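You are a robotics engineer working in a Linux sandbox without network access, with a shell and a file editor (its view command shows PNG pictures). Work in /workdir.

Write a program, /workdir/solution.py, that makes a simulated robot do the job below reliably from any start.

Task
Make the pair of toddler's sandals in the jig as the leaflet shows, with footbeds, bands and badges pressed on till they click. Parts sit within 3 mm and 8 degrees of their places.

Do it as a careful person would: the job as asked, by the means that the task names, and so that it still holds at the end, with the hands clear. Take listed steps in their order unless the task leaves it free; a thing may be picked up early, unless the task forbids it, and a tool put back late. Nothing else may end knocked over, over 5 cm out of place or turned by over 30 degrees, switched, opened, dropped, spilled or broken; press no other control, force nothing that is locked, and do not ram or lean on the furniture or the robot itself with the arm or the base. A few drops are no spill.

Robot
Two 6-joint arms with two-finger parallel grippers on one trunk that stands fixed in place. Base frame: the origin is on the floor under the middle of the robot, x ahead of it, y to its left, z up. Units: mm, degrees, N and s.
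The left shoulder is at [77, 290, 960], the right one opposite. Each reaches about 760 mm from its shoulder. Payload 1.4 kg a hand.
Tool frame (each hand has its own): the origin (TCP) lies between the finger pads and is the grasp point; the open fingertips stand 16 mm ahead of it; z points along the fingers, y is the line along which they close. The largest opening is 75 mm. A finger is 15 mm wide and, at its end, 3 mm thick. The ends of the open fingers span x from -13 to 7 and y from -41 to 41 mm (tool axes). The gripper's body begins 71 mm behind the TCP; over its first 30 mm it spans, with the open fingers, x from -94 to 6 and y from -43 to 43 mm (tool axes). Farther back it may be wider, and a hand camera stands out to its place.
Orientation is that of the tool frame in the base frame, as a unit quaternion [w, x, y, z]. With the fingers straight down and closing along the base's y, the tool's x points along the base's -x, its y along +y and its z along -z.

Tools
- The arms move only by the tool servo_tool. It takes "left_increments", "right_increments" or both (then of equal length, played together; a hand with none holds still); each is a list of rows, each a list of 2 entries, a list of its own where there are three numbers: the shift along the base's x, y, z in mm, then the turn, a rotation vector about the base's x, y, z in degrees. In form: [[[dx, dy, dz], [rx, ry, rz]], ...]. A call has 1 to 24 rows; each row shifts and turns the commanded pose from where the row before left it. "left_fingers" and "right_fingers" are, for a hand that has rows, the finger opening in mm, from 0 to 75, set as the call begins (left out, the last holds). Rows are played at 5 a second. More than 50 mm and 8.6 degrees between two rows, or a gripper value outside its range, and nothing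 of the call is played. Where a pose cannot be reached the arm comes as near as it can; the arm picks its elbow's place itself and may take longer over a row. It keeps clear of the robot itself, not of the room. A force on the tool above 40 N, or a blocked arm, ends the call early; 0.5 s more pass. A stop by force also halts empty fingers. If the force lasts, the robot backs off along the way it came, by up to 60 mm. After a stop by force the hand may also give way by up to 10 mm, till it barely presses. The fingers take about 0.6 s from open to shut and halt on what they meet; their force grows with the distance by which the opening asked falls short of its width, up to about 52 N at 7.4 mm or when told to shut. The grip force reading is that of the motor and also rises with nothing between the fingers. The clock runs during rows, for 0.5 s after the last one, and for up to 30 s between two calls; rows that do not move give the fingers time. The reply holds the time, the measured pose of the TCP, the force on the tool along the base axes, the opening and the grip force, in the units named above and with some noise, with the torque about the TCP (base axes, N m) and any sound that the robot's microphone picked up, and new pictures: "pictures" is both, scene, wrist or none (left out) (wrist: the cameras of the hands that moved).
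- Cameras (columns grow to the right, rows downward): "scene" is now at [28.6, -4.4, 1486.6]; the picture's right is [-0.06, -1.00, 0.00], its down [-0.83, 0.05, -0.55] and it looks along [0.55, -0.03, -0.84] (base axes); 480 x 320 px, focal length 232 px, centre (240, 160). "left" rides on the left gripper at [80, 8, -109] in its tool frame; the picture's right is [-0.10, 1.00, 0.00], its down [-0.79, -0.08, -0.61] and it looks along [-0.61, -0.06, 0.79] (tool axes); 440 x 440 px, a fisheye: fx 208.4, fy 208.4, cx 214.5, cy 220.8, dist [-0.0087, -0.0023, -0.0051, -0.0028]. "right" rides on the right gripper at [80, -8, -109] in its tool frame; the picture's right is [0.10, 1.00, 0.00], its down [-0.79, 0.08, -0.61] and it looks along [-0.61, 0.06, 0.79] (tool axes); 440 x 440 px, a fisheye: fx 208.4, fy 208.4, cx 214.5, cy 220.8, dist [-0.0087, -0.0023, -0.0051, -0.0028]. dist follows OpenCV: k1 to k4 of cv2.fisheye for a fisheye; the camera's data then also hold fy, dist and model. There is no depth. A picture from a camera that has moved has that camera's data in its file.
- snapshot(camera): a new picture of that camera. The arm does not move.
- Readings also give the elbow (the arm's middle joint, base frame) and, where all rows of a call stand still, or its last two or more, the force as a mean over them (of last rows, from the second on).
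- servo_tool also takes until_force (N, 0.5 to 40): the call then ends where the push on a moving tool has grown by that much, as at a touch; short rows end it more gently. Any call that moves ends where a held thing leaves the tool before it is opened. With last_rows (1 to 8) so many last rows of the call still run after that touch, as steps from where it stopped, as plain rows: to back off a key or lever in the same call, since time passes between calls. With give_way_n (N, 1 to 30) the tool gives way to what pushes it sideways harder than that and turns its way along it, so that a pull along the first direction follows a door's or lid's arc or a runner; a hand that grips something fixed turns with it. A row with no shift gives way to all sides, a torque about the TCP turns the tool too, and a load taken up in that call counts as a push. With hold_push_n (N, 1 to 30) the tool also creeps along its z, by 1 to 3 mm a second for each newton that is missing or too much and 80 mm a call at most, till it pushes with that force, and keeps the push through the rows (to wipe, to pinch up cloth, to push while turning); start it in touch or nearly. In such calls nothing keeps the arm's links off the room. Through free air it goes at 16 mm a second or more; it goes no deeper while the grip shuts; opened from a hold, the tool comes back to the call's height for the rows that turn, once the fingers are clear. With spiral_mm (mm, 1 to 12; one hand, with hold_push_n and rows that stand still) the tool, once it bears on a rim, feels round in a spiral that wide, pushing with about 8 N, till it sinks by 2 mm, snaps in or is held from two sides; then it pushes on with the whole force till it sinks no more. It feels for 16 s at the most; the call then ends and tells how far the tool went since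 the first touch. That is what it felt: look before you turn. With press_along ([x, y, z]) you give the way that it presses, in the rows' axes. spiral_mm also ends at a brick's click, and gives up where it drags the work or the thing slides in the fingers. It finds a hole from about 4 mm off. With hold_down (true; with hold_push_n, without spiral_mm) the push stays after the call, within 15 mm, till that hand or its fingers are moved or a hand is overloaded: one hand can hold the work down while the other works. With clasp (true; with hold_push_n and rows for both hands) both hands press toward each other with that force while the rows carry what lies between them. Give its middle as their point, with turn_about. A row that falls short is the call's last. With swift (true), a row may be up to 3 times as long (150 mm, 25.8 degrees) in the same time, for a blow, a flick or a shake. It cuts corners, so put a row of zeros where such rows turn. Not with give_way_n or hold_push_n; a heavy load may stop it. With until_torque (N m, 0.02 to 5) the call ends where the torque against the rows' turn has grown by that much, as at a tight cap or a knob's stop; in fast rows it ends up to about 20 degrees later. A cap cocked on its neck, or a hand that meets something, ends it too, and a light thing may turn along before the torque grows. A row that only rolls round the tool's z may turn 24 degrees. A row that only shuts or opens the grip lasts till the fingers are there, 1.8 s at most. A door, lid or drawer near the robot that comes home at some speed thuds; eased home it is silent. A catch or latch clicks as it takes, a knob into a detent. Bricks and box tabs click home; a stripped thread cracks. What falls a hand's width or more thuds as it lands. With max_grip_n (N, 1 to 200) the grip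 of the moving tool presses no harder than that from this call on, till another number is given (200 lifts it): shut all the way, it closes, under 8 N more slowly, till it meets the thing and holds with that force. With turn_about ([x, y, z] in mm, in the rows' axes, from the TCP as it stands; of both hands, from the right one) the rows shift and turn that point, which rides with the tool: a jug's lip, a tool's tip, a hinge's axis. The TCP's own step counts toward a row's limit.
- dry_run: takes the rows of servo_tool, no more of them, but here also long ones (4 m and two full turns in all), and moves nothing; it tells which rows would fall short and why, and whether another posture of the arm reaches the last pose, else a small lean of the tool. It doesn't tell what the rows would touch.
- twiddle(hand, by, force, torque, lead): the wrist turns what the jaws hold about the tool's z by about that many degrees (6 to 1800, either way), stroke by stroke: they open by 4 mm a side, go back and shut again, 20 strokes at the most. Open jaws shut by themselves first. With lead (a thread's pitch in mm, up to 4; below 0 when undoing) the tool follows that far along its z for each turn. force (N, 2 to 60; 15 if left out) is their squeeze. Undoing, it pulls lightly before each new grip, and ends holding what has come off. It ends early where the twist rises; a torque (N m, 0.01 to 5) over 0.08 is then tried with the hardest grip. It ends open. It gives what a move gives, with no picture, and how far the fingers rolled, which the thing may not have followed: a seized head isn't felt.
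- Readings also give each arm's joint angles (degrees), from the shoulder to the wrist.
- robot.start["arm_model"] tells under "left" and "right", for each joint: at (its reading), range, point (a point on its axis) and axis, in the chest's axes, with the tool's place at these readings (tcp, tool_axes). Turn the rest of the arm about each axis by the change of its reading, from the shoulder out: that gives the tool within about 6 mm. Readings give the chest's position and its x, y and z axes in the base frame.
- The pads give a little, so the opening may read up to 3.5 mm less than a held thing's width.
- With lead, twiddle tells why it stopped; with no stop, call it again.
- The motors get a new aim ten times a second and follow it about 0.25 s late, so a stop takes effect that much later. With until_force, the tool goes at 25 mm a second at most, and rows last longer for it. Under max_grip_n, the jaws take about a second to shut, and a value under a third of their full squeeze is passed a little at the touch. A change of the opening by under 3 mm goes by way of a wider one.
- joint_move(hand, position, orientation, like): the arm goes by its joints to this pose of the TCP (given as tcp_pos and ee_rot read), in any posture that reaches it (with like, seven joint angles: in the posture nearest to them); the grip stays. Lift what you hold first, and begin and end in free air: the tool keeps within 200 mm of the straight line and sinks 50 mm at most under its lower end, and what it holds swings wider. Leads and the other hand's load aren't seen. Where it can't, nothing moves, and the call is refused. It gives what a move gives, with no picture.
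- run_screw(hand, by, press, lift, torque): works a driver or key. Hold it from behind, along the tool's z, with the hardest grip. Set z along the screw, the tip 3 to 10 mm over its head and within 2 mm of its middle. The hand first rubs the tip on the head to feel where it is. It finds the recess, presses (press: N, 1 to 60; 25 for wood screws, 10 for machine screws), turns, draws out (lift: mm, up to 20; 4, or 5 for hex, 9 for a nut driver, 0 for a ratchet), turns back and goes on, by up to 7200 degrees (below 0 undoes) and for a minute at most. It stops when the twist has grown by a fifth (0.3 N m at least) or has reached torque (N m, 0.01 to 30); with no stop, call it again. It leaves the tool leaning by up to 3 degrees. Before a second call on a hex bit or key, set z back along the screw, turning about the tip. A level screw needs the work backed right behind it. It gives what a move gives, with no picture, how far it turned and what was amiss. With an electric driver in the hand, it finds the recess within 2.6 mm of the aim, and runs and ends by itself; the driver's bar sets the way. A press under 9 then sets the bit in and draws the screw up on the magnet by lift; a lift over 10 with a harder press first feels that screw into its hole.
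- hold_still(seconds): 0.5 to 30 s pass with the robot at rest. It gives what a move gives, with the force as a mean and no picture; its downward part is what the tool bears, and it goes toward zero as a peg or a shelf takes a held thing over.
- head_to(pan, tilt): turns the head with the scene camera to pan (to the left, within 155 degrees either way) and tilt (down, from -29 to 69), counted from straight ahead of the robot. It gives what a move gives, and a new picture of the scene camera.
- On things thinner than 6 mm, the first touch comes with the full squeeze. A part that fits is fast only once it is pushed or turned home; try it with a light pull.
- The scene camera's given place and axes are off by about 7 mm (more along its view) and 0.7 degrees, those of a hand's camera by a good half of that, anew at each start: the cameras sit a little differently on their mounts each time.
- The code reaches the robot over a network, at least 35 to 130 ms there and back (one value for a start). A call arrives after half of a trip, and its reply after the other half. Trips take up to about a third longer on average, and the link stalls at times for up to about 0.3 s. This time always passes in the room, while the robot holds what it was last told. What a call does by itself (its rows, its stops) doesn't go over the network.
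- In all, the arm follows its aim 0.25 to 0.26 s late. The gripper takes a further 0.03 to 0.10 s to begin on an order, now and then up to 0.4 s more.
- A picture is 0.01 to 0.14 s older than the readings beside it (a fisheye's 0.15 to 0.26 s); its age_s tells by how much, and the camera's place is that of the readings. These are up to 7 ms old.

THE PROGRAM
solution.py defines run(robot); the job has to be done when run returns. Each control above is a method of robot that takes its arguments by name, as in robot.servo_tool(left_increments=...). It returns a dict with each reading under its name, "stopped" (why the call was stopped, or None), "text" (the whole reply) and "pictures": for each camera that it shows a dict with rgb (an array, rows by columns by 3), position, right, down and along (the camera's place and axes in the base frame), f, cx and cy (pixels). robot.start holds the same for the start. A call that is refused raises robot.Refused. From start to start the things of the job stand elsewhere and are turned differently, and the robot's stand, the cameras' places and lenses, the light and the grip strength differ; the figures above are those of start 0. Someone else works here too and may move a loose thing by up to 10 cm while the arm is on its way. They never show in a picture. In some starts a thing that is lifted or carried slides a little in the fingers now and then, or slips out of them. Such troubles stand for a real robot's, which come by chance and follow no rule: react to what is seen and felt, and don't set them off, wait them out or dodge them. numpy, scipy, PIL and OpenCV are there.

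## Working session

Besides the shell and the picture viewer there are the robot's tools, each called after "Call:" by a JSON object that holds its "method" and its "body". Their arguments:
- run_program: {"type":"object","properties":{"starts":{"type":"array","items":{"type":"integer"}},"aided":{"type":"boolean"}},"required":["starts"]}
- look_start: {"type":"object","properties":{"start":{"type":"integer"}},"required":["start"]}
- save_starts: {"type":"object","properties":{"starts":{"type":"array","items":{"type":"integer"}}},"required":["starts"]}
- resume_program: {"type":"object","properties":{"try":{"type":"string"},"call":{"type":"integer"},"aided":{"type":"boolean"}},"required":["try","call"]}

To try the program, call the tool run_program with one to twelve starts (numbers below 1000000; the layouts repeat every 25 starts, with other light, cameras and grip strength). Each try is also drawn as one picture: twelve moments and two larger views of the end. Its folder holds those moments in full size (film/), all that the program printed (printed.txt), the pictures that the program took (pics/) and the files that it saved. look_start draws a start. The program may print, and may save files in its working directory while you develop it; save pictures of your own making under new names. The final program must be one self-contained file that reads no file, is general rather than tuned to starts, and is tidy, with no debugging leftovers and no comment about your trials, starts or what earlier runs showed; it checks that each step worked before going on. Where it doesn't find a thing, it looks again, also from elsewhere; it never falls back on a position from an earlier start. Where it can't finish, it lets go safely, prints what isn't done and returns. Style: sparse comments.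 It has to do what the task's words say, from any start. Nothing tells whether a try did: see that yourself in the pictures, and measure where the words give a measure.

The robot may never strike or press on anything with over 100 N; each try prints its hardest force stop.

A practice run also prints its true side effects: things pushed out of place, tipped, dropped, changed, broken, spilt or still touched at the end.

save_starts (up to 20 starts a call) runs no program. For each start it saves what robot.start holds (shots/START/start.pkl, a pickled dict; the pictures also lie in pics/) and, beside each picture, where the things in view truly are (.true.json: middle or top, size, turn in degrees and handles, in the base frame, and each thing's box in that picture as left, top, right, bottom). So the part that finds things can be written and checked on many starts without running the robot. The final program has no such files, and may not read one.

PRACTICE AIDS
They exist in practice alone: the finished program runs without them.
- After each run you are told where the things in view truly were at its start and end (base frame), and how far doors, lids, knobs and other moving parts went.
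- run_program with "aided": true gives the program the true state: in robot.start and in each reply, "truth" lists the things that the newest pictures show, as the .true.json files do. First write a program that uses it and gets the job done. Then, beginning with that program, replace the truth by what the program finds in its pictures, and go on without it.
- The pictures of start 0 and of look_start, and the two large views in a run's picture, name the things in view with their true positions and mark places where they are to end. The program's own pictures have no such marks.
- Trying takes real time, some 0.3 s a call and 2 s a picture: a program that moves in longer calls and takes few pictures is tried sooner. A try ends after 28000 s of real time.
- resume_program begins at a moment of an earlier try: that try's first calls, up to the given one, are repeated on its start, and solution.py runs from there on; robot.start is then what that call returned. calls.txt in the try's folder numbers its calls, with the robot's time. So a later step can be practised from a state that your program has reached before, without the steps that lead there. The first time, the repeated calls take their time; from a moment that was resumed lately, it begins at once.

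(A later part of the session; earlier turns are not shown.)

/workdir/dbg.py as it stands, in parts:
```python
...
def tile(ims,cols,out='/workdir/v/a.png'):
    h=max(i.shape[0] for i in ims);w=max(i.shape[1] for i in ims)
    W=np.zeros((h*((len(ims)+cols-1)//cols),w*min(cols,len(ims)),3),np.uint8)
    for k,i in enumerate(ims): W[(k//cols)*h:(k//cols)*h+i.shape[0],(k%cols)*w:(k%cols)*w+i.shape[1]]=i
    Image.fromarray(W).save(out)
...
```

```bash
cd /workdir; cat src/a_geom.py | sed -n 1,160p; cat unaid.py; cat calev.py; cat t72.py
```

```text
"""Assemble a pair of toddler's sandals in the jig.

The world frame is fixed to the jig. One Kalman filter holds the errors of both
arms and the poses of all parts; it is fed with model edges found in the hand
cameras' pictures. Lengths are in mm, angles in degrees, poses are 4x4 matrices.
"""
import collections
import copy
import functools
import itertools

import cv2
import numpy as np
from scipy import ndimage
from scipy.optimize import linear_sum_assignment
from scipy.spatial import ConvexHull
from scipy.spatial.transform import Rotation

TABLE = 740.0
EYE = np.eye(4)
UP = np.array([0.0, 0.0, 1.0])


class Trouble(Exception):
    """A step did not work; the caller may try again."""


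# ---------------------------------------------------------------- geometry

def pose(shift=(0, 0, 0), turn=(0, 0, 0)):
    T = np.eye(4)
    T[:3, :3] = cv2.Rodrigues(np.radians(np.array(turn, float)))[0]
    T[:3, 3] = shift
    return T


def at(x, y, z, yaw=0.0):
    return pose((x, y, z), (0, 0, yaw))


def from_axes(x, y, z, origin=(0, 0, 0)):
    u, _, v = np.linalg.svd(np.array([x, y, z], float).T)
    T = pose(origin)
    T[:3, :3] = u @ v
    return T


def inv(T):
    M = np.eye(4)
    M[:3, :3] = T[:3, :3].T
    M[:3, 3] = -T[:3, 3] @ T[:3, :3]
    return M


def put(T, points):
    return np.asarray(points) @ T[:3, :3].T + T[:3, 3]


def nudge(T, step):
    """Shift by step[:3] and turn about the own origin by step[3:], in the parent's axes."""
    M = pose(turn=step[3:]) @ T
    M[:3, 3] = T[:3, 3] + step[:3]
    return M


def lifted(T, height):
    return at(0, 0, height) @ T


def gap(A, B):
    """The nudge that takes A to B."""
    turn = Rotation.from_matrix(B[:3, :3] @ A[:3, :3].T).as_rotvec()
    return np.r_[B[:3, 3] - A[:3, 3], np.degrees(turn)]


def size(v):
    return np.sqrt(np.sum(np.square(v), axis=-1))


def unit(v):
    return v / (size(v)[..., None] + 1e-12)


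def dot(a, b):
    return np.sum(a * b, axis=-1)


def ramp(x, low, high):
    return np.clip((x - low) / (high - low), 0, 1)


def wrap(angle, period=360):
    return (angle + period / 2) % period - period / 2


def heading(T):
    return np.degrees(np.arctan2(T[1, 0], T[0, 0]))


def tilt_of(T):
    return np.degrees(np.arccos(np.clip(T[2, 2], -1, 1)))


def dragged(T, handle, centre, gyration, step):
    """Where a thing at T ends when a point of it is pulled a short way: it trails like a cart."""
    point, lever = put(T, handle), put(T, handle) - put(T, centre)
    turn = np.degrees(np.cross(lever, step)[2] / (dot(lever[:2], lever[:2]) + gyration ** 2))
    return at(*(point + step), turn) @ pose(-point) @ T


def hand_pose(point, yaw, lean, roll=0.0):
    """Fingers down, camera behind; lean tips the fingers forward about their closing axis."""
    return at(*point, yaw) @ pose(turn=(0, -lean, 0)) @ pose(turn=(roll, 0, 0)) @ pose(turn=(0, 180, 0))


# ---------------------------------------------------------------- kinematics

JOINT_RANGE = np.array([[-148, 173], [-88, 118], [2, 175], [-88, 88], [2, 178], [-118, 118]])
LINK_MASS = np.array([1.4, 1.0, 0.45, 0.4, 0.8])
FLIP = pose(turn=(0, 180, 0))


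def chain(q, side):
    """Frames of the six joints and of the tool; side is 1 (left) or -1 (right)."""
    links = (((60, 300 * side, 960), (0, 0, -side * q[0])), ((20, 0, 0), (0, q[1], 0)),
             ((0, 0, 264), (0, q[2] - 90, 0)), ((245, 0, 60), (0, q[3] - 90, 0)),
             ((0, 0, -74), (side * (q[4] - 90), 0, 0)), ((0, 0, 0), (0, 0, side * q[5])),
             ((-44, 0, -166.3), (0, 180, 0)))
    return list(itertools.accumulate((pose(*link) for link in links), np.matmul))


def joints_for(T, side):
    """Joint angles for a tool pose, and the distance from shoulder to wrist (516 at most)."""
    w = put(T, (-44, 0, -166.3)) - (60, 300 * side, 960)
    azimuth = np.arctan2(w[1], w[0])
    M = at(0, 0, 0, -np.degrees(azimuth)) @ T @ FLIP
    tilt, pitch = np.arcsin(np.clip(-M[1, 2], -1, 1)), np.arctan2(M[0, 2], M[2, 2])
    out, up = np.hypot(w[0], w[1]) - 20 + 74 * np.sin(pitch), w[2] + 74 * np.cos(pitch)
    span, fore = np.hypot(out, up), np.hypot(245, 60)
    bend = np.arccos(np.clip((span ** 2 - 264 ** 2 - fore ** 2) / (2 * 264 * fore), -1, 1))
    q2 = np.arctan2(out, up) - np.arctan2(fore * np.sin(bend), 264 + fore * np.cos(bend))
    q3 = bend + np.arctan2(60, 245)
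    q = [-side * azimuth, q2, q3, pitch - q2 - q3 + np.pi, side * tilt + np.pi / 2,
         side * np.arctan2(M[1, 0], M[1, 1])]
    return np.degrees(q), span


def joint_axes(frames, side):
    return np.array([sign * T[:3, k] for T, k, sign in zip(frames, (2, 1, 1, 1, 0, 2), (-side, 1, 1, 1, side, side))])


def weight_torques(q, side):
    frames = chain(q, side)
    p, axes = np.array([T[:3, 3] for T in frames]), joint_axes(frames, side)
    centres = np.vstack([(p[1:4] + p[2:5]) / 2, p[4], put(frames[6], (-40, 0, -100))])
    return np.array([0.0] + [-0.00981 * LINK_MASS[j - 1:] @ np.cross(axes[j], centres[j - 1:] - p[j])[:, 2]
                             for j in range(1, 6)])


"""replay the calibration of a try that has only its pictures"""
from dbg import *
import json,re
def pic(f):
    d=json.load(open(f[:-4]+'.json'));d['rgb']=np.array(Image.open(f).convert('RGB'));return d
def camT(d):return from_axes(d['right'],d['down'],d['along'],d['position'])
S0=pickle.load(open('/workdir/shots/0/start.pkl','rb'))
def readT(o,n):
    w,x,y,z=o[n+'_ee_rot'];return pose(o[n+'_tcp_pos'],np.degrees(Rotation.from_quat([x,y,z,w]).as_rotvec()))
NOM={n:inv(readT(S0,n))@camT(S0['pictures'][n]) for n in('left','right')}
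def reply_for(n,d,width=74.9):
    T=camT(d)@inv(NOM[n]);x,y,z,w=Rotation.from_matrix(T[:3,:3]).as_quat()
    return {n+'_ee_rot':[w,x,y,z],n+'_tcp_pos':T[:3,3],n+'_force':[0,0,0],n+'_width':width,'pictures':{n:d}}
class Pics:
    Refused=RuntimeError
    def __init__(s,run):
        d='/workdir/runs/'+run.replace('_','_start')
        fs=sorted(glob.glob(d+'/pics/*.png'),key=lambda f:int(os.path.basename(f).split('_')[0]))
        s.start={'pictures':{}}
        for f in fs[:3]:
            n=f.split('_')[-1][:-4];p=pic(f)
            if n!='scene':o=reply_for(n,p);o.pop('pictures');s.start.update(o)
            s.start['pictures'][n]=p
        s.fs=fs[3:];s.i=0
    def snapshot(s,camera):
        f=s.fs[s.i];assert camera in f,(camera,f);s.i+=1;s.last=f
        return {'pictures':{camera:pic(f)}}
def worker(run):
    r=Pics(run);W=Worker(r)
    def go(arm,T,**k):
        if T is arm.rest:return
        f=r.fs[r.i];assert arm.name in f,(arm.name,f);arm.read(reply_for(arm.name,pic(f)))
    W.go=go;W.find_jig();return W,r
if __name__=='__main__':
    W,r=worker(sys.argv[1]);ims=[];tr=core.track
    print('jig',W.jig[:3,3],heading(W.jig))
    def spy(arm,view,parts,*a,**k):
        tr(arm,view,parts,*a,**k);x=W.belief.x
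        print(os.path.basename(r.last),[p.share and round(p.share,2) for p in parts],'stand',x[arm.stand],'zero',x[arm.zero],'mount',x[arm.mount],'local',x[arm.local][:3])
        if len(parts)==2:ims.append(overlay(arm,view,W.fixed,1,True))
    core.track=spy
    mp=W.match_plate
    def m2(*a):
        o=mp(*a);print('match_plate',o[0],gap(o[1],W.jig));return o
    W.match_plate=m2
    for a in W.arms[::-1]:W.calibrate(a)
    tile(ims,4)
"""calibration on the pictures of past tries: old against new"""
from unaid import *
import importlib.util
def old_core():
    sp=importlib.util.spec_from_file_location('oc','/workdir/core_040.py');m=importlib.util.module_from_spec(sp);sp.loader.exec_module(m);return m
OC=old_core()
def rms(M,W,shots):
    out=[]
    for a,v in shots:
        s=W.belief.save();W.belief.P*=0;W.belief.reset(a.local,(6,6,6,1.5,1.5,1.5))
        M.track(a,v,W.fixed,reaches=(12,8,6,4,3,2,2));D=put(a.camera()@inv(_cam0(W,a)),W.jig[:3,3])-W.jig[:3,3]
        out.append(size(D) if (W.fixed[0].share or 0)>0.6 else 30);W.belief.restore(s)
    return np.array(out)
def _cam0(W,a):
    x=W.belief.x.copy();x[a.local]=0;return a.camera(x)
def one(M,run):
    r=Pics(run);W=M.Worker(r);shots={'left':[],'right':[]};log=[]
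    M.say=lambda *w:log.append(w)
    def go(arm,T,**k):
        if T is arm.rest:return
        f=r.fs[r.i]
        if arm.name not in f or len(shots[arm.name])==6:raise EOFError
        arm.read(reply_for(arm.name,pic(f)))
    W.go=go;r.head_to=lambda **k:r.snapshot('scene');W.find_jig()
    while 'scene' in r.fs[r.i]:r.i+=1
    snap=M.Arm.snapshot
    def spy(a):
        v=snap(a);shots[a.name].append((copy.copy(a),v));return v
    M.Arm.snapshot=spy;res=[]
    try:
        for a in W.arms[::-1]:
            log.clear()
            try:W.calibrate(a)
            except EOFError:pass
            e=rms(M,W,shots[a.name]);x=W.belief.x;c=np.r_[a.stand,a.zero]
            chi=np.sum((x[c]/np.r_[15,15,15,1.2,1.2,2,[2.2]*6])**2)
            res.append(f"{np.sqrt(np.mean(e**2)):5.2f} chi {chi:3.0f} "+' '.join(f'{w[2]}:{w[4]:.2f}' for w in log if w[0]=='lock' and (w[2]>1)))
    finally:M.Arm.snapshot=snap
    return res
if __name__=='__main__':
  for run in sys.argv[1:]:
    run=run.replace('runs/','').replace('start','')
    try:
        t=time.time();o=one(OC,run);t1=time.time();n=one(core,run)
        for k,s in enumerate('RL'):print(run,s,'old',o[k],'| new',n[k],flush=True)
    except Exception as e:print(run,'ERR',repr(e))
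from calev import *
import unaid
L,b=read_log('042_348');s=L[0][2]
for n in NOM:NOM[n]=inv(readT(s,n))@camT(s['pictures'][n])
core.say=lambda *a:0
def shots_of(run,W=None):
    r=Pics(run);W=W or Worker(r)
    if W.jig is None:W.find_jig()
    else:r.i=1
    a=W.arms[1];out=[]
    for f in r.fs[r.i:]:
        if 'right' not in f:
            if len(out)>=6 and 0:break
            continue
        p=pic(f);a.read(reply_for('right',p));a.grey+=p['rgb'][BODY_PATCH].mean(axis=(0,1));v=View(p,a.grey);out.append((copy.copy(a),v,os.path.basename(f)))
        if len(out)>=int(sys.argv[1]):break
    return W,out
W,A=shots_of('041_348');W,B=shots_of('042_348',W)
for k,(a,v,f) in enumerate(A[:6]+B[:2]+B[3:6]):
    W.belief.reset(a.local,LOCAL_ERROR);v.T=a.camera()
    if k==0:track(a,v,[],reaches=(12,10,8,6,4,3,2,2),fingers=True)
    print(f,W.lock_on(a,v),W.belief.x[a.local])
x=W.belief.x;print('stand',x[a.stand],'zero',x[a.zero],'sag',x[a.sag],'mount',x[a.mount])
for a,v,f in A+B:
    s=W.belief.save();W.belief.P*=0;W.belief.x[a.local]=0;W.belief.reset(a.zero,[1.5]*6,s[0][a.zero]);W.belief.reset(a.local,LOCAL_ERROR)
    track(a,v,W.fixed[:1],reaches=(24,18,12,8,6,4,3,2,2));print(f,a.q.round(),'load',a.load,'dq',W.belief.x[a.zero]-s[0][a.zero],W.fixed[0].share and round(W.fixed[0].share,2));W.belief.restore(s)
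```

```bash
cd /workdir; cat runs/041_start348/printed.txt | uniq -c | head -70; ls runs/041_start348/pics/*.png | wc -l; ls runs/041_start348/; sed -n 1,10p runs/041_start348/calls.txt | cut -c1-300; cat dbg.py | head -120
```

```text
      2 the right sole is not where it was
      1 the right sole is not home
      5 the right sole is not where it was
      3 the right sole is not home
      2 the right sole is not where it was
      1 the right sole is not home
     10 the right light module is not where it was
      1 the right light module has been moved
      2 the right light module is not where it was
      1 the right light module has been moved
      4 the right light module is not where it was
      1 the right light module has been moved
      5 the right light module is not where it was
      1 that step keeps failing
      1 Not fitted: right light module, right squeaker, right heel cushion, left footbed, right footbed, left low band, right low band, left high band, right high band, left star badge, right flower badge
366
calls.txt
film
film.png
pics
printed.txt
solution.py
1 3.2 s servo_tool
2 7.5 s servo_tool
3 7.6 s snapshot
4 9.6 s servo_tool
5 12.6 s servo_tool
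6 17.8 s servo_tool
7 17.9 s snapshot
8 23.5 s servo_tool
9 23.6 s snapshot
10 27.4 s servo_tool
import sys,pickle,time
sys.path.insert(0,'/workdir')
import core
from core import *
from PIL import Image
np.set_printoptions(precision=2,suppress=True,linewidth=190)
def tile(ims,cols,out='/workdir/v/a.png'):
    h=max(i.shape[0] for i in ims);w=max(i.shape[1] for i in ims)
    W=np.zeros((h*((len(ims)+cols-1)//cols),w*min(cols,len(ims)),3),np.uint8)
    for k,i in enumerate(ims): W[(k//cols)*h:(k//cols)*h+i.shape[0],(k%cols)*w:(k%cols)*w+i.shape[1]]=i
    Image.fromarray(W).save(out)
def overlay(arm,view,parts,k=2,fingers=False,others=()):
    im=cv2.resize(np.uint8(np.clip(view.image,0,255)),None,fx=k,fy=k,interpolation=cv2.INTER_CUBIC)
    E=[(p.shape.colour,p.pose(),visible_edges(view,p.shape,p.pose(),arm.solids()+[(o.shape,o.pose()) for o in (*parts,*others) if o is not p and o.name!='jig'])) for p in parts]
    if fingers:E.append(('dark',arm.tool(),finger_edges(arm.width)))
    for c,T,(P,D,O,S,W) in E:
        if len(P)<2:continue
        uv,n=view.normals(put(T,P),D@T[:3,:3].T,O@T[:3,:3].T);d,f=view.seek_edges(uv,n,2,c,S)
        for u,nn,dd,ff in zip(uv,n,d,f):
            a=((u+.5)*k-.5)*8
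            cv2.circle(im,tuple(np.int32(a)),7,(0,255,0) if ff else (255,0,255),-1,cv2.LINE_AA,3)
            if ff and abs(dd)>.35:cv2.line(im,tuple(np.int32(a)),tuple(np.int32(a+nn*dd*k*8*3)),(255,0,0),1,cv2.LINE_AA,3)
    return im[::-1,::-1]
class Fake:
    def __init__(s,start):s.start=start
    def snapshot(s,camera):return s.start
class Logged:
    """wraps the robot, keeps every call"""
    cap=1100
    def __init__(s,r):s.base=0;s.r=r;s.start=r.start;s.Refused=r.Refused;s.n=0;s.f=open('log.pk','wb');pickle.dump(('start',{},r.start),s.f)
    def __getattr__(s,n):
        def f(**k):
            if s.n>s.cap:raise EOFError('dev cap')
            o=getattr(s.r,n)(**k);s.n+=1;pickle.dump((n,k,o),s.f);s.f.flush()
            ex=[l for l in o['text'].split('\n') if not l.startswith(('left_','right_','time_s','chest','head pan','left joints allow','right joints allow','pictures','stops so'))]
            if ex and n!='snapshot':print("   #",s.n+s.base,*[e.replace('the force on the tool changed by as much as was asked','force').split('; the commanded')[0][:300] for e in ex])
            return o
        return f
    def save(s):s.f.close()
def truth_of(o):
    return {(t['name'],tuple(t['centre'])):t for t in o.get('truth',[])}
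def report(B,start):
    sys.path.insert(0,'/workdir');from tab import things
    T=things(start%25);b=[t['centre'] for t in T if 'star' in t['name']][0];J=at(b[0]+176,b[1]+30.6,740)
    for p in B.pieces:
        if p.base is None:print(p.name,'NOT FOUND');continue
        M=J@inv(B.jig)@p.pose();c=put(M,p.shape.middle);key=p.name.split()[-1]
        C=[t for t in T if key in t['name'] and (key!='band' or p.shape.colour in t['name'] and p.name.split()[1] in t['name']) and (key not in('sole','footbed') or p.name.split()[0] in t['name']) and (key!='badge' or p.name.split()[1] in t['name'])]
        if not C:print(p.name,c,'no truth');continue
        t=min(C,key=lambda t:size(c-t['centre']));print(f'{p.name:20s} {p.score:.2f}',c-t['centre'],round(wrap(heading(M)-t['yaw']-90,p.shape.period or 1),1))
class Replay:
    def __init__(s,L):s.L=L;s.start=L[0][2];s.i=0;s.Refused=RuntimeError
    def __getattr__(s,n):
        def f(**k):
            s.i+=1
            if s.i>=len(s.L):raise EOFError
            assert s.L[s.i][0]==n,(s.i,n,s.L[s.i][0]);return s.L[s.i][2]
        return f
import io,os,glob
def dump(W,r,tag):
    """checkpoint for resume_program"""
    class P(pickle.Pickler):
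        def persistent_id(s,o):
            if o is r:return 'robot'
            for n in ('NEXT_JOB','PLATE','HOLDER','LEAFLET','MODULE','SQUEAKER','CUSHION','EYE'):
                if o is getattr(core,n):return n
    n=r.n+r.base
    with open(f'ck_{n:04d}.pkl','wb') as f:P(f).dump(W)
    print(f'== checkpoint {n} {tag}')
def load(path,r):
    class U(pickle.Unpickler):
        def persistent_load(s,k):return r if k=='robot' else getattr(core,k)
    return U(open(path,'rb')).load()
def wire(view,items,k=4,half=70,centre=None):
    im=cv2.resize(np.uint8(np.clip(view.image,0,255)),None,fx=k,fy=k,interpolation=cv2.INTER_CUBIC)
    for P,c in items:
        for u in view.project(P):
            if np.all(np.abs(u)<1000):cv2.circle(im,tuple(np.int32(((u+.5)*k-.5)*8)),6,c,-1,cv2.LINE_AA,3)
    im=im[::-1,::-1];c=np.int32((439-view.project(centre))*k) if centre is not None else np.array([222,225])*k
    c=np.clip(c,half*k,(440-half)*k)
    return np.ascontiguousarray(im[c[1]-half*k:c[1]+half*k,c[0]-half*k:c[0]+half*k])
def scene_wire(W,arm,view,k=4,half=70):
    items=[(put(arm.tool(),finger_edges(arm.width)[0]),(0,255,255))]
    for p in W.known()+W.fixed:
        if size(p.centre()-arm.tool()[:3,3])<170:
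            E=visible_edges(view,p.shape,p.pose(),arm.solids()+[(o.shape,o.pose()) for o in W.known() if o is not p])
            if len(E[0]):items.append((put(p.pose(),E[0]),(255,255,0) if p.holder else (255,0,255)))
    return wire(view,items,k,half)
def read_log(run):
    import re
    d=glob.glob(f'/workdir/runs/{run}*' if '_' not in run else f'/workdir/runs/{run}'.replace('_','_start') if 'start' not in run else f'/workdir/runs/{run}')[0]
    if os.path.exists(d+'/log.pkl'):L=pickle.load(open(d+'/log.pkl','rb'))
    else:
        L=[];f=open(d+'/log.pk','rb')
        try:
            while 1:L.append(pickle.load(f))
        except (EOFError,pickle.UnpicklingError):pass
    read_log.dir=d
    return L,int(re.search(r'checkpoint (\d+)',open(d+'/out.txt').read())[1]) if L[0][2].get('time_s',1)>0 else 0
def replay(run,ck,until,show=(),k=4,half=70,cols=3,step=None):
    """re-run the present code on a log from a checkpoint; overlays at the listed calls"""
    import re
    L,base=read_log(run);d=read_log.dir
    ims=[];last={}
    class R(Replay):
        def __getattr__(s,n):
            f=Replay.__getattr__(s,n)
            def g(**kw):
                if s.i+base in show and last:
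                    im=scene_wire(W,last['arm'],last['view'],k,half);cv2.putText(im,str(s.i+base),(4,18),0,.6,(255,255,0),2);ims.append(im)
                if s.i+base>=until:raise EOFError
                return f(**kw)
            return g
    r=R(L);r.i=ck-base
    W=load(f'{d}/ck_{ck:04d}.pkl',r) if ck else Worker(r)
    snap=Arm.snapshot
    def spy(a):
        v=snap(a);last.update(arm=a,view=v);return v
    Arm.snapshot=spy
    try:
```

```bash
cd /workdir; cat src/c_vision.py
```

```text
# ---------------------------------------------------------------- pictures

# hue, its half width, least and greatest saturation
COLOURS = {'teal': (150, 13, 0.13, 1), 'green': (106, 22, 0.07, 1), 'blue': (197, 12.5, 0.1, 1),
           'purple': (238, 24, 0.09, 1), 'red': (-36, 16, 0.14, 1), 'orange': (-8, 10, 0.25, 1),
           'yellow': (23, 11, 0.15, 1), 'wood': (3, 14, 0.09, 0.42), 'table': (178, 22, 0.03, 0.22)}


def sample(image, pixels):
    grid = np.float32(pixels).reshape(-1, pixels.shape[-2], 2)
    values = cv2.remap(image, grid[..., 0], grid[..., 1], cv2.INTER_LINEAR)
    return values.reshape(pixels.shape[:-1] + image.shape[2:])


class View:
    """A picture with its lens, its colours balanced on a known grey."""

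    def __init__(self, picture, grey):
        self.focal = np.array([picture['f'], picture.get('fy', picture['f'])])
        self.centre = np.array([picture['cx'], picture['cy']])
        self.dist = picture.get('dist')
        self.T = from_axes(picture['right'], picture['down'], picture['along'], picture['position'])
        self.image = cv2.GaussianBlur(np.float32(picture['rgb'] * grey.mean() / grey), (0, 0), 0.6)
        r, g, b = cv2.GaussianBlur(self.image, (0, 0), 0.6).transpose(2, 0, 1)
        warm, green = (r - b) / (r + g + b + 15), (2 * g - r - b) / (r + g + b + 15) / 1.73
        self.hue, self.saturation = np.degrees(np.arctan2(green, warm)), np.hypot(warm, green)
        self.light = self.image[..., 1]
        self.glare = ramp(cv2.GaussianBlur(np.float32(picture['rgb'][..., 0]), (0, 0), 0.8), 235, 253)
        self.maps = {}
        table = self.light[self.like('table') > 0.9]
        self.level = np.percentile(table, 65) if len(table) > 2000 else 105.0

    def like(self, colour):
        """How much each pixel looks like a colour, from 0 to 1."""
        if colour not in self.maps:
            if colour == 'white':
                like = ramp(self.image.min(axis=2), min(self.level, 200), min(1.35 * self.level, 232))
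                like *= ramp(self.saturation, 0.1, 0.06)
            elif colour == 'rim':
                like = ramp(self.image[..., 0] / self.level, 1.5, 1.0) * ramp(self.saturation, 0.16, 0.09)
            elif colour == 'dark':
                like = ramp(self.image.max(axis=2) / self.level, 1.15, 0.85) * ramp(self.saturation, 0.11, 0.05)
            else:
                hue, width, low, high = COLOURS[colour]
                # Where the red channel clips, a colour is paler and more yellow.
                spill = 6 * self.glare * (colour == 'orange')
                hue, width, low = hue + 7 * self.glare + spill, width + spill, low * (1 - 0.32 * self.glare)
                like = (ramp(np.abs(wrap(self.hue - hue)), width + 3, width - 3) * ramp(self.light, 8, 20)
                        * ramp(self.saturation, 0.75 * low, 1.25 * low) * ramp(self.saturation, 1.1 * high, 0.9 * high))
            self.maps[colour] = np.float32(like)
        return self.maps[colour]

    def stretch(self, angle):
        return 1 + angle ** 2 * np.polyval(self.dist[::-1], np.minimum(angle, 1.4) ** 2)

    def project(self, points):
        X = put(inv(self.T), points)
        off = size(X[..., :2]) + 1e-9
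        angle = np.arctan2(off, X[..., 2])
        return X[..., :2] * (angle * self.stretch(angle) / off)[..., None] * self.focal + self.centre

    def rays(self, pixels):
        m = (np.asarray(pixels, float) - self.centre) / self.focal
        if self.dist is None:
            return unit(np.concatenate([m, np.ones_like(m[..., :1])], axis=-1)) @ self.T[:3, :3].T
        angle = size(m)
        for _ in range(5):
            angle = size(m) / self.stretch(angle)
        X = np.concatenate([unit(m) * np.sin(angle)[..., None], np.cos(angle)[..., None]], axis=-1)
        return X @ self.T[:3, :3].T

    def on_level(self, pixels, z):
        rays = self.rays(pixels)
        return self.T[:3, 3] + rays * ((z - self.T[2, 3]) / np.minimum(rays[..., 2], -1e-3))[..., None]

    def shows(self, pixels, margin=8):
        inside = np.all((pixels > margin) & (pixels < np.array(self.light.shape[::-1]) - 1 - margin), axis=-1)
        return inside if self.dist is None else inside & (size(pixels - self.centre) < 226 - margin)

    def blobs(self, colour, ignore=()):
        mask = cv2.morphologyEx(np.uint8(self.like(colour) > 0.5), cv2.MORPH_CLOSE, np.ones((3, 3)))
        if colour == 'orange':
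            # A sheen bleaches a stripe across a band.
            mask |= cv2.morphologyEx(mask, cv2.MORPH_CLOSE, np.ones((13, 13))) & (np.abs(self.hue) < 25) & (self.light > self.level)
        mask[mask > 0] = ~hidden(self.T[:3, 3], self.rays(np.argwhere(mask)[:, ::-1]), np.inf, ignore)
        count, labels, stats, _ = cv2.connectedComponentsWithStats(mask)
        for k in range(1, count):
            if stats[k, cv2.CC_STAT_AREA] >= 12:
                blob = np.uint8(labels == k)
                if colour in ('green', 'red'):
                    cv2.fillConvexPoly(blob, cv2.convexHull(cv2.findNonZero(blob)), 1)
                yield blob > 0 if colour in ('teal', 'orange') else ndimage.binary_fill_holes(blob)

    def normals(self, points, directions, outward_hint):
        pixels = self.project(points)
        along = unit(self.project(points + 0.05 * directions) - pixels)
        normals = np.c_[-along[:, 1], along[:, 0]]
        return pixels, normals * np.sign(dot(normals, self.project(points + 0.05 * outward_hint) - pixels))[:, None]

    def seek_edges(self, pixels, normals, reach, colour, by_shade):
        """Along each normal, the nearest clear step from the colour to another (or from light to dark)."""
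        t = np.arange(-reach - 3, reach + 3.01, 0.5)
        line = pixels[:, None] + normals[:, None] * t[:, None]
        side = np.c_[-normals[:, 1], normals[:, 0]][:, None]
        rgb = sum(sample(self.image, line + k * side) for k in (-1, 0, 1)) / 3
        like, table = (sum(sample(self.like(c), line + k * side) for k in (-1, 0, 1)) / 3 for c in (colour, 'table'))
        step = size(rgb[:, 8:-4] - rgb[:, 4:-8])
        inner, outer = rgb[:, 2:-10, 1], rgb[:, 10:-2, 1]
        shade = ramp((inner - outer) / (inner + 5), 0, 0.16)
        fits = np.where(by_shade[:, None], shade * like[:, 1:-11], like[:, 1:-11] - like[:, 11:-1])
        if colour == 'wood':
            fits *= table[:, 12:]
        elif colour not in ('rim', 'dark'):
            # Shadow and gloss take a face's colour away; there any clear edge will do.
            plain = ramp(step / (np.minimum(inner, outer) + 15), 0.08, 0.16) * (1 - like[:, 11:-1])
            fits = np.maximum(fits, 0.36 * np.where(by_shade[:, None], shade, plain) * (1 - table[:, 1:-11] * table[:, 11:-1]))
        peak = np.zeros(step.shape, bool)
        peak[:, 1:-1] = (step[:, 1:-1] >= step[:, :-2]) & (step[:, 1:-1] > step[:, 2:])
        score = np.where(peak & (fits > 0.3), fits * np.sqrt(step) * np.exp(-0.5 * (t[6:-6] / reach) ** 2), 0)
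        rows, best = np.arange(len(pixels)), np.clip(score.argmax(axis=1), 1, step.shape[1] - 2)
        a, b, c = (step[rows, best + k] for k in (-1, 0, 1))
        return t[6:-6][best] + 0.25 * (a - c) / np.minimum(a - 2 * b + c, -1e-6), score[rows, best] > 0


def hidden(eye, rays, limit, solids):
    mask = np.zeros(len(rays), bool)
    for solid, T in solids:
        mask |= solid.blocks(T, eye, rays, limit)
    return mask


def visible_edges(view, shape, T, solids):
    """Edge samples of a shape at T that the view shows clear of the other solids."""
    eye, rows = put(inv(T), view.T[:3, 3]), shape.samples
    rays = rows[:, :3] - eye
    top, wall = dot(rows[:, 6:9], rays) < 0, dot(rows[:, 9:12], rays) < 0
    wall_pixels = -dot(rows[:, 9:12], rays) * shape.height * view.focal[0] / dot(rays, rays)
    inner = top & ((rows[:, 12] == MARK) | ((rows[:, 12] == CREASE) & (wall_pixels > 4)))
    keep = inner | ((top != wall) & (rows[:, 12] != MARK))
    if shape.small:
        # A top face that is seen edge-on mirrors what lies behind it.
        keep &= (rows[:, 8] < 0.99) | (np.abs(unit(rays)[:, 2]) > 0.22)
    rows, rays, inner = rows[keep], rays[keep], inner[keep]
    out = unit(np.cross(rows[:, 3:6], rays))
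    out *= np.sign(dot(out, rows[:, 9:12] + rows[:, 6:9] * ~inner[:, None]))[:, None]
    R, eye = T[:3, :3].T, view.T[:3, 3]
    points, rays, out, directions = put(T, rows[:, :3]), rays @ R, out @ R, rows[:, 3:6] @ R
    pixel = size(rays) / view.focal[0]
    aside = out * pixel[:, None]
    keep = view.shows(view.project(points)) & (size(rays) < np.where((rows[:, 12] == MARK) | (shape.colour == 'rim'), 230, 520))
    keep &= inner | ~(shape.blocks(T, eye, rays + 1.2 * aside) | shape.blocks(T, eye, rays + 3 * aside))
    for k in (-3, 3):
        keep[keep] = ~hidden(eye, (rays + k * aside)[keep], 0.97, solids)
    length = rows[:, 13] * size(np.cross(directions, unit(rays))) / pixel
    weight = np.minimum(length / 2.5, 1) * np.where(rows[:, 12] == MARK, 0.3, 1)
    return rows[keep, :3], rows[keep, 3:6], out[keep] @ R.T, inner[keep], weight[keep]


def finger_edges(width):
    rows = []
    for a, b in zip(FINGER, FINGER[1:]):
        for side in (1, -1):
            ends = (np.array([a, b]) + (0, width / 2, 0)) * (1, side, 1)
            middle = np.array([0, side * (width / 2 + 5), -22])
            rows += [np.r_[p, unit(ends[1] - ends[0]), unit(p - middle)] for p in spread(*ends, 2.5)]
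    rows = np.array(rows)
    return rows[:, :3], rows[:, 3:6], rows[:, 6:], np.zeros(len(rows), bool), np.ones(len(rows))


def climb(score, start, moves, steps):
    """Pattern search for the highest score."""
    best, p = score(start), start
    for step in steps:
        for move in np.vstack([np.diag(moves), -np.diag(moves)]) * step:
            trial = score(p + move)
            if trial > best:
                best, p = trial, p + move
    return best, p


def overlap(a, b):
    return (a & b).sum() / max((a | b).sum(), 1)


class Silhouette:
    """A colour blob on a coarse grid, less what the hand hides, and how far each ray gets among the things."""

    def __init__(self, view, blob, hand, things=()):
        x, y, w, h = cv2.boundingRect(np.uint8(blob))
        pad, stride = max(w, h) // 2 + 4, max(1, max(w, h) // 26)
        grid = np.mgrid[x - pad:x + w + pad:stride, y - pad:y + h + pad:stride].reshape(2, -1).T
        grid, self.eye = grid[view.shows(grid, 2)], view.T[:3, 3]
        self.view, self.tone = view, np.median(view.image[blob].max(axis=1))
        self.grid = grid[~hidden(self.eye, view.rays(grid), np.inf, hand)]
        self.rays, self.seen = view.rays(self.grid), blob[self.grid[:, 1], self.grid[:, 0]]
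        self.depth = np.full(len(self.rays), 2048.0)
        for step in 2.0 ** np.arange(10, -2, -1):
            self.depth -= step * hidden(self.eye, self.rays, self.depth - step, things)

    def cover(self, shape, T):
        return shape.blocks(T, self.eye, self.rays, self.depth)

    def spotted(self, T):
        """How well the white middle or else the black peg of a badge at T shows."""
        top = put(inv(T), self.eye)[2] > 10
        points = put(T, np.c_[circle(0, 0, 2, 8), np.full(8, 15.5 if top else 1.5)])
        rgb = sample(self.view.image, self.view.project(points)) / self.tone
        return np.mean(ramp(rgb.min(axis=1), 0.55, 0.95) if top else ramp(rgb.max(axis=1), 0.65, 0.4))

    def line(self, mask):
        return self.eye, unit(self.rays[mask].mean(axis=0))


def match_blob(view, blob, shape, floor, solids):
    """Best overlap of a colour blob with a shape that stands on a level, and the pose that gives it."""
    look, level = Silhouette(view, blob, solids), floor + shape.middle[2] - shape.corners[:, 2].min()
    if look.seen.sum() < 8:
        return 0.0, EYE

    def placed(p):
        return at(p[0], p[1], level, p[2]) @ pose(-shape.middle)

    def centre(mask):
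        return view.on_level(look.grid[mask].mean(axis=0), level)[:2]

    def score(p):
        return overlap(look.cover(shape, placed(p)), look.seen)

    guesses = [np.r_[centre(look.seen), yaw] for yaw in range(0, shape.period or 1, 15)]
    for p in guesses * 2:
        mask = look.cover(shape, placed(p))
        if mask.any():
            p[:2] += centre(look.seen) - centre(mask)
    moves = (shape.radius / 80 + 0.2, shape.radius / 80 + 0.2, bool(shape.period))
    best, p = max((climb(score, p, moves, (4, 4, 4, 2, 2, 1, 1)) for p in sorted(guesses, key=score)[-2:]),
                  key=lambda item: item[0])
    return best, placed(p)


def meeting(lines):
    """Where lines of sight meet; for a single one, a little above the bench."""
    A = np.diag([0, 0, 0.004])
    b = A @ (0, 0, TABLE + 20)
    for eye, ray in lines:
        off_ray = np.eye(3) - np.outer(ray, ray)
        A, b = A + off_ray, b + off_ray @ eye
    return np.linalg.solve(A, b)


def match_views(looks, shape, tilts, floor, resting):
    """Best overlap of silhouettes from several sides with a shape, and the pose that gives it.

    A resting shape lies on the floor at one of the tilts; else they are only first guesses.
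    """
    def placed(T):
        T = T @ pose(-shape.middle)
        sunk = floor - put(T, shape.corners)[:, 2].min()
        return lifted(T, sunk if resting else max(sunk - 1, 0))

    def score(T):
        T = placed(T)
        match = np.mean([overlap(look.cover(shape, T), look.seen) for look in looks])
        return 0.75 * match + 0.25 * np.mean([look.spotted(T) for look in looks]) if shape.floor else match

    def refined(T):
        moves = [shape.radius / 80 + 0.15] * 3 + [1.5 * (any(tilts) and not resting)] * 2 + [1.5]
        best, p = climb(lambda p: score(nudge(T, p)), np.zeros(6), moves, (5, 5, 5, 3, 3, 3, 2, 2, 1, 1, 1))
        return best, placed(nudge(T, p))

    middle = meeting([look.line(look.seen) for look in looks])
    guesses = [at(*middle, yaw) @ pose(turn=(0, tilt, 0)) @ at(0, 0, 0, shape.period * quarter / 4)
               for yaw in range(0, 360, 20) for tilt in tilts for quarter in range(4 if tilt and shape.period else 1)]
    for T in guesses:
        masks = [look.cover(shape, placed(T)) for look in looks]
        if all(mask.any() for mask in masks):
            T[:3, 3] += middle - meeting(map(Silhouette.line, looks, masks))
    return max(map(refined, sorted(guesses, key=score)[-2 * len(tilts):]), key=lambda item: item[0])


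def upside_down(views, shape, T):
    """Whether the spot in the middle of a piece's top shows on the face that T takes for its bottom."""
    votes, ring = 0.0, circle(0, 0, shape.corners[:, 0].max() - 2.2, 12)
    for view, (z, sign) in itertools.product(views, ((shape.height, 1), (0, -1))):
        facing = sign * unit(view.T[:3, 3] - T[:3, 3]) @ T[:3, 2]
        middle, around = (sample(view.image, view.project(put(T, np.c_[points, np.full(len(points), z)])))
                          for points in (circle(0, 0, 1, 6), ring))
        around = np.median(around, axis=0)
        votes += sign * max(facing - 0.15, 0) * np.clip(size(middle - around).max() / size(around) - 0.15, -0.1, 0.1)
    return votes < 0


# ---------------------------------------------------------------- estimation

class Belief:
    """Mean and covariance of all unknowns."""

    def __init__(self):
        self.x, self.P = np.zeros(0), np.zeros((0, 0))

    def add(self, sigma, mean=0.0):
        cells = np.arange(len(sigma)) + len(self.x)
        self.x, self.P = np.pad(self.x, (0, len(sigma))), np.pad(self.P, (0, len(sigma)))
        self.reset(cells, sigma, mean)
        return cells

    def reset(self, cells, sigma, mean=0.0):
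        self.fade(cells, 0.0, sigma)
        self.x[cells] = mean

    def fade(self, cells, keep, sigma):
        """Let the cells drift towards fresh noise of that size."""
        self.x[cells] *= keep
        self.P[cells] *= keep
        self.P[:, cells] *= keep
        self.loosen(cells, np.multiply(sigma, np.sqrt(1 - keep ** 2)))

    def save(self):
        return self.x.copy(), self.P.copy()

    def restore(self, saved):
        self.x, self.P = saved[0].copy(), saved[1].copy()

    def loosen(self, cells, sigma):
        """Add noise: a sigma for each cell, or rows that are ways in which the cells move together."""
        ways = np.diag(sigma) if np.ndim(sigma) == 1 else sigma
        self.P[np.ix_(cells, cells)] += ways.T @ ways

    def measure(self, function, sigma):
        """Take in that the function of the unknowns is zero."""
        value = function(self.x)
        slope = np.array([function(self.x + 1e-4 * e) - value for e in np.eye(len(self.x))]) / 1e-4
        gain = self.P @ slope / (slope @ self.P @ slope + sigma ** 2)
        self.x, self.P = self.x - gain * value, self.P - np.outer(gain, slope @ self.P)

    def twists(self, function, cells):
        """Derivative of a pose by the cells, as twists (turn, shift) about the world's origin."""
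        back, J = inv(function(self.x)), np.zeros((6, len(self.x)))
        for cell in cells:
            x = self.x.copy()
            x[cell] += 1e-4
            D = function(x) @ back
            J[:, cell] = np.r_[D[2, 1], D[0, 2], D[1, 0], D[:3, 3]] / 1e-4
        return J


class Part:
    """A thing with a pose in the world or, while held, in a hand."""

    def __init__(self, belief, name, shape, T=None):
        self.belief, self.name, self.shape, self.base = belief, name, shape, T
        self.cells = belief.add(np.zeros(6))
        self.holder = self.share = self.extent = None
        self.done = False

    def locate(self, T, sigma, holder=None):
        self.base, self.holder, self.share = T, holder, None
        self.belief.reset(self.cells, sigma)

    def local(self, x=None):
        pivot = PINCH if self.holder else self.base[:3, 3]
        return nudge(pose(pivot), (self.belief.x if x is None else x)[self.cells]) @ pose(-pivot) @ self.base

    def pose(self, x=None):
        return self.holder.tool(x) @ self.local(x) if self.holder else self.local(x)

    def centre(self):
        return put(self.pose(), self.shape.middle)

    def twists(self):
        return self.belief.twists(self.pose, np.r_[self.cells, self.holder.cells] if self.holder else self.cells)


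def edge_terms(view, colour, blur, T, edges, reach):
    """Information about a thing's twist from its edges, and the share of them found in place."""
    points, directions, out, by_shade, weight = edges
    if len(points) < 4:
        return np.zeros((6, 6)), np.zeros(6), None
    points = put(T, points)
    pixels, normals = view.normals(points, directions @ T[:3, :3].T, out @ T[:3, :3].T)
    offset, found = view.seek_edges(pixels, normals, reach, colour, by_shade)
    slope = np.stack([dot(view.project(points + 0.01 * e) - pixels, normals) / 0.01 for e in np.eye(3)], axis=1)
    # The last two unknowns take up how much blur widens outlines and shaded edges.
    A = np.c_[np.cross(points, slope), slope, ~by_shade, by_shade]
    trust = weight * found / (1 + (offset / max(0.6, reach / 4)) ** 2) / (0.3 + 0.08 * reach) ** 2
    trust /= (1 + (size(points - view.T[:3, 3]) / 260) ** 4) * (6 if colour == 'rim' else 1)
    H, b = A.T @ (A * trust[:, None]), A.T @ (trust * offset)
    share = H[:6, 6:] @ np.linalg.inv(H[6:, 6:] + np.diag([1 / blur ** 2, 10.0]))
    agree = weight @ (found & (np.abs(offset) < 1.3)) / weight.sum() if weight.sum() > 5 else None
    return H[:6, :6] - share @ H[6:, :6], b[:6] - share @ b[6:], agree
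```

```bash
cd /workdir; ls runs/041_start348/pics/*.png | sed 's/.*\///' | sort -n | tr '\n' ' ' | cut -c1-2500; cat > m1.py <<'E'
from dbg import *
import sys
run=sys.argv[1];ks=[int(a) for a in sys.argv[3:]];cols=int(sys.argv[2])
ims=[]
for k in ks:
    f=glob.glob(f'/workdir/runs/{run.replace("_","_start")}/pics/{k:03d}_*.png')[0]
    im=np.array(Image.open(f).convert('RGB'))
    if 'scene' not in f: im=np.ascontiguousarray(im[::-1,::-1])
    cv2.putText(im,os.path.basename(f),(4,18),0,.6,(255,255,0),2);ims.append(im)
tile(ims,cols)
E
python3 m1.py 041_348 4 36 37 38 39 40 41 42 43 44 45 46 47
```

```text
000_left.png 000_right.png 000_scene.png 004_scene.png 010_right.png 013_right.png 015_right.png 018_right.png 020_right.png 023_right.png 027_left.png 030_left.png 032_left.png 035_left.png 037_left.png 040_left.png 042_left.png 045_left.png 047_left.png 050_left.png 054_right.png 057_right.png 059_right.png 062_right.png 066_left.png 068_left.png 074_left.png 077_left.png 084_left.png 087_left.png 091_right.png 094_right.png 096_right.png 099_right.png 101_right.png 104_right.png 107_right.png 109_right.png 112_right.png 114_right.png 117_right.png 119_right.png 121_right.png 123_right.png 126_right.png 128_right.png 130_right.png 140_right.png 142_right.png 147_right.png 150_right.png 153_right.png 155_right.png 158_right.png 160_right.png 162_right.png 166_right.png 168_right.png 170_right.png 172_right.png 175_right.png 178_right.png 180_right.png 182_right.png 184_right.png 187_right.png 189_right.png 191_right.png 193_right.png 196_right.png 198_right.png 201_right.png 203_right.png 205_right.png 208_right.png 210_right.png 213_right.png 215_right.png 218_right.png 220_right.png 222_right.png 225_right.png 228_right.png 230_right.png 232_right.png 233_right.png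 235_right.png 244_right.png 247_right.png 249_right.png 251_right.png 253_right.png 255_right.png 257_right.png 259_right.png 267_right.png 269_right.png 275_right.png 278_right.png 280_right.png 291_right.png 294_right.png 296_right.png 298_right.png 300_right.png 302_right.png 304_right.png 317_right.png 319_right.png 323_right.png 326_right.png 328_right.png 336_right.png 339_right.png 341_right.png 344_right.png 346_right.png 348_right.png 350_right.png 357_right.png 359_right.png 363_right.png 366_right.png 369_right.png 377_right.png 380_right.png 382_right.png 385_right.png 387_right.png 388_right.png 390_right.png 400_right.png 402_right.png 404_right.png 406_right.png 408_right.png 410_right.png 412_right.png 414_right.png 416_right.png 418_right.png 419_right.png 422_right.png 429_right.png 431_right.png 434_right.png 437_right.png 439_right.png 441_right.png 443_right.png 445_right.png 456_right.png 458_right.png 462_right.png 465_right.png 468_right.png 476_right.png 479_right.png 481_right.png 483_right.png 485_right.png 486_right.png 490_left.png 498_left.png 500_left.png 505_left.png 511_left.png 513_left.png 522_left.png 524_left.png 528_left.png 533_left.png 535_left.png 545_left.png 547_left.png 551_left.png 566_left.png 568_left.png 575_left.png 578_right.png 581_right.png Traceback (most recent call last):
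  File "/workdir/m1.py", line 6, in <module>
    f=glob.glob(f'/workdir/runs/{run.replace("_","_start")}/pics/{k:03d}_*.png')[0]
      ~~~~~~~~~~~~~~~~~~~~~~~~~~~~~~~~~~~~~~~~~~~~~~~~~~~~~~~~~~~~~~~~~~~~~~~~~~^^^
IndexError: list index out of range
```

View /workdir/v/a.png

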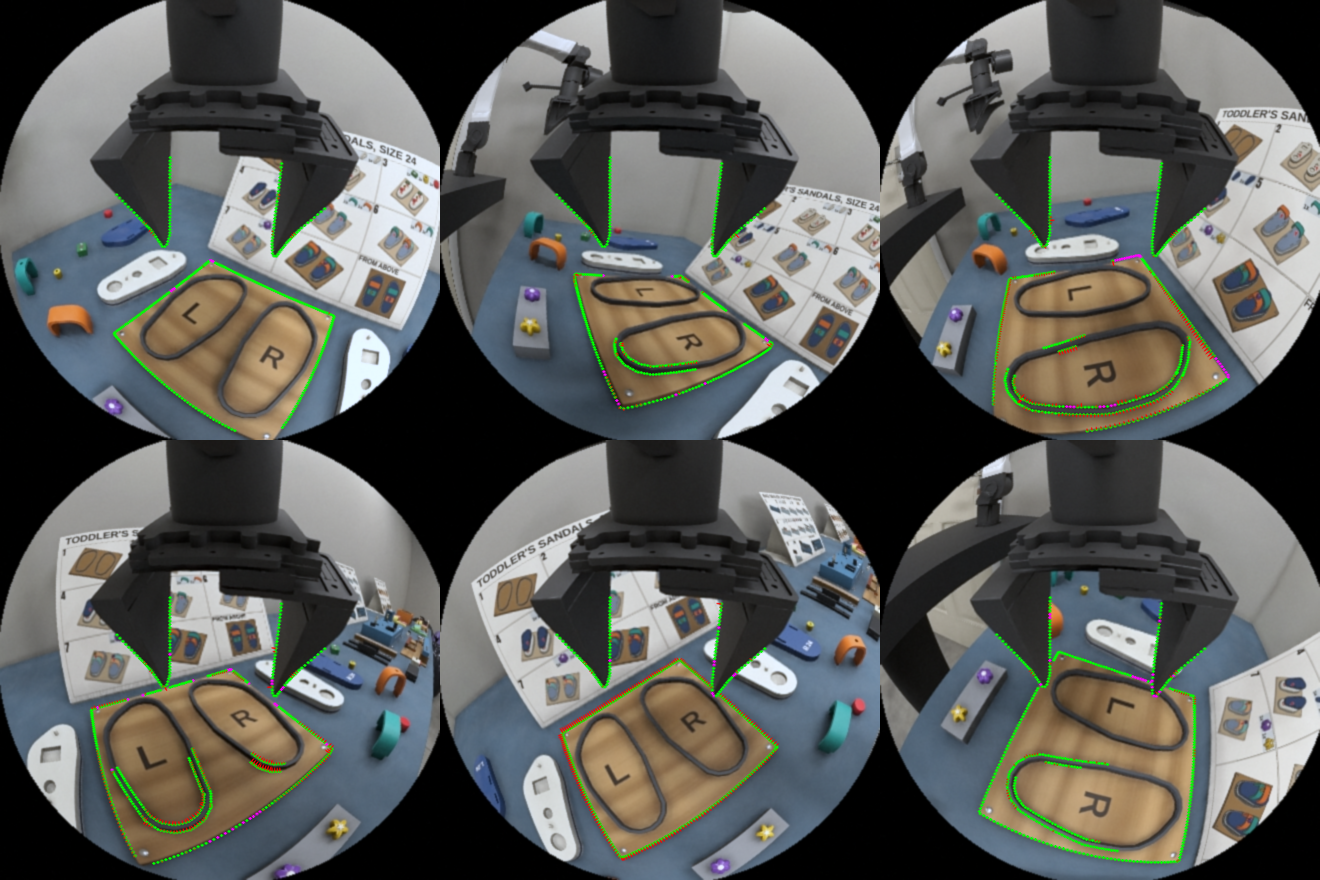

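```bash
cd /workdir; python3 m1.py 041_348 4 91 94 96 99 101 104 107 109 112 114 117 119
```

```text
(no output)
```

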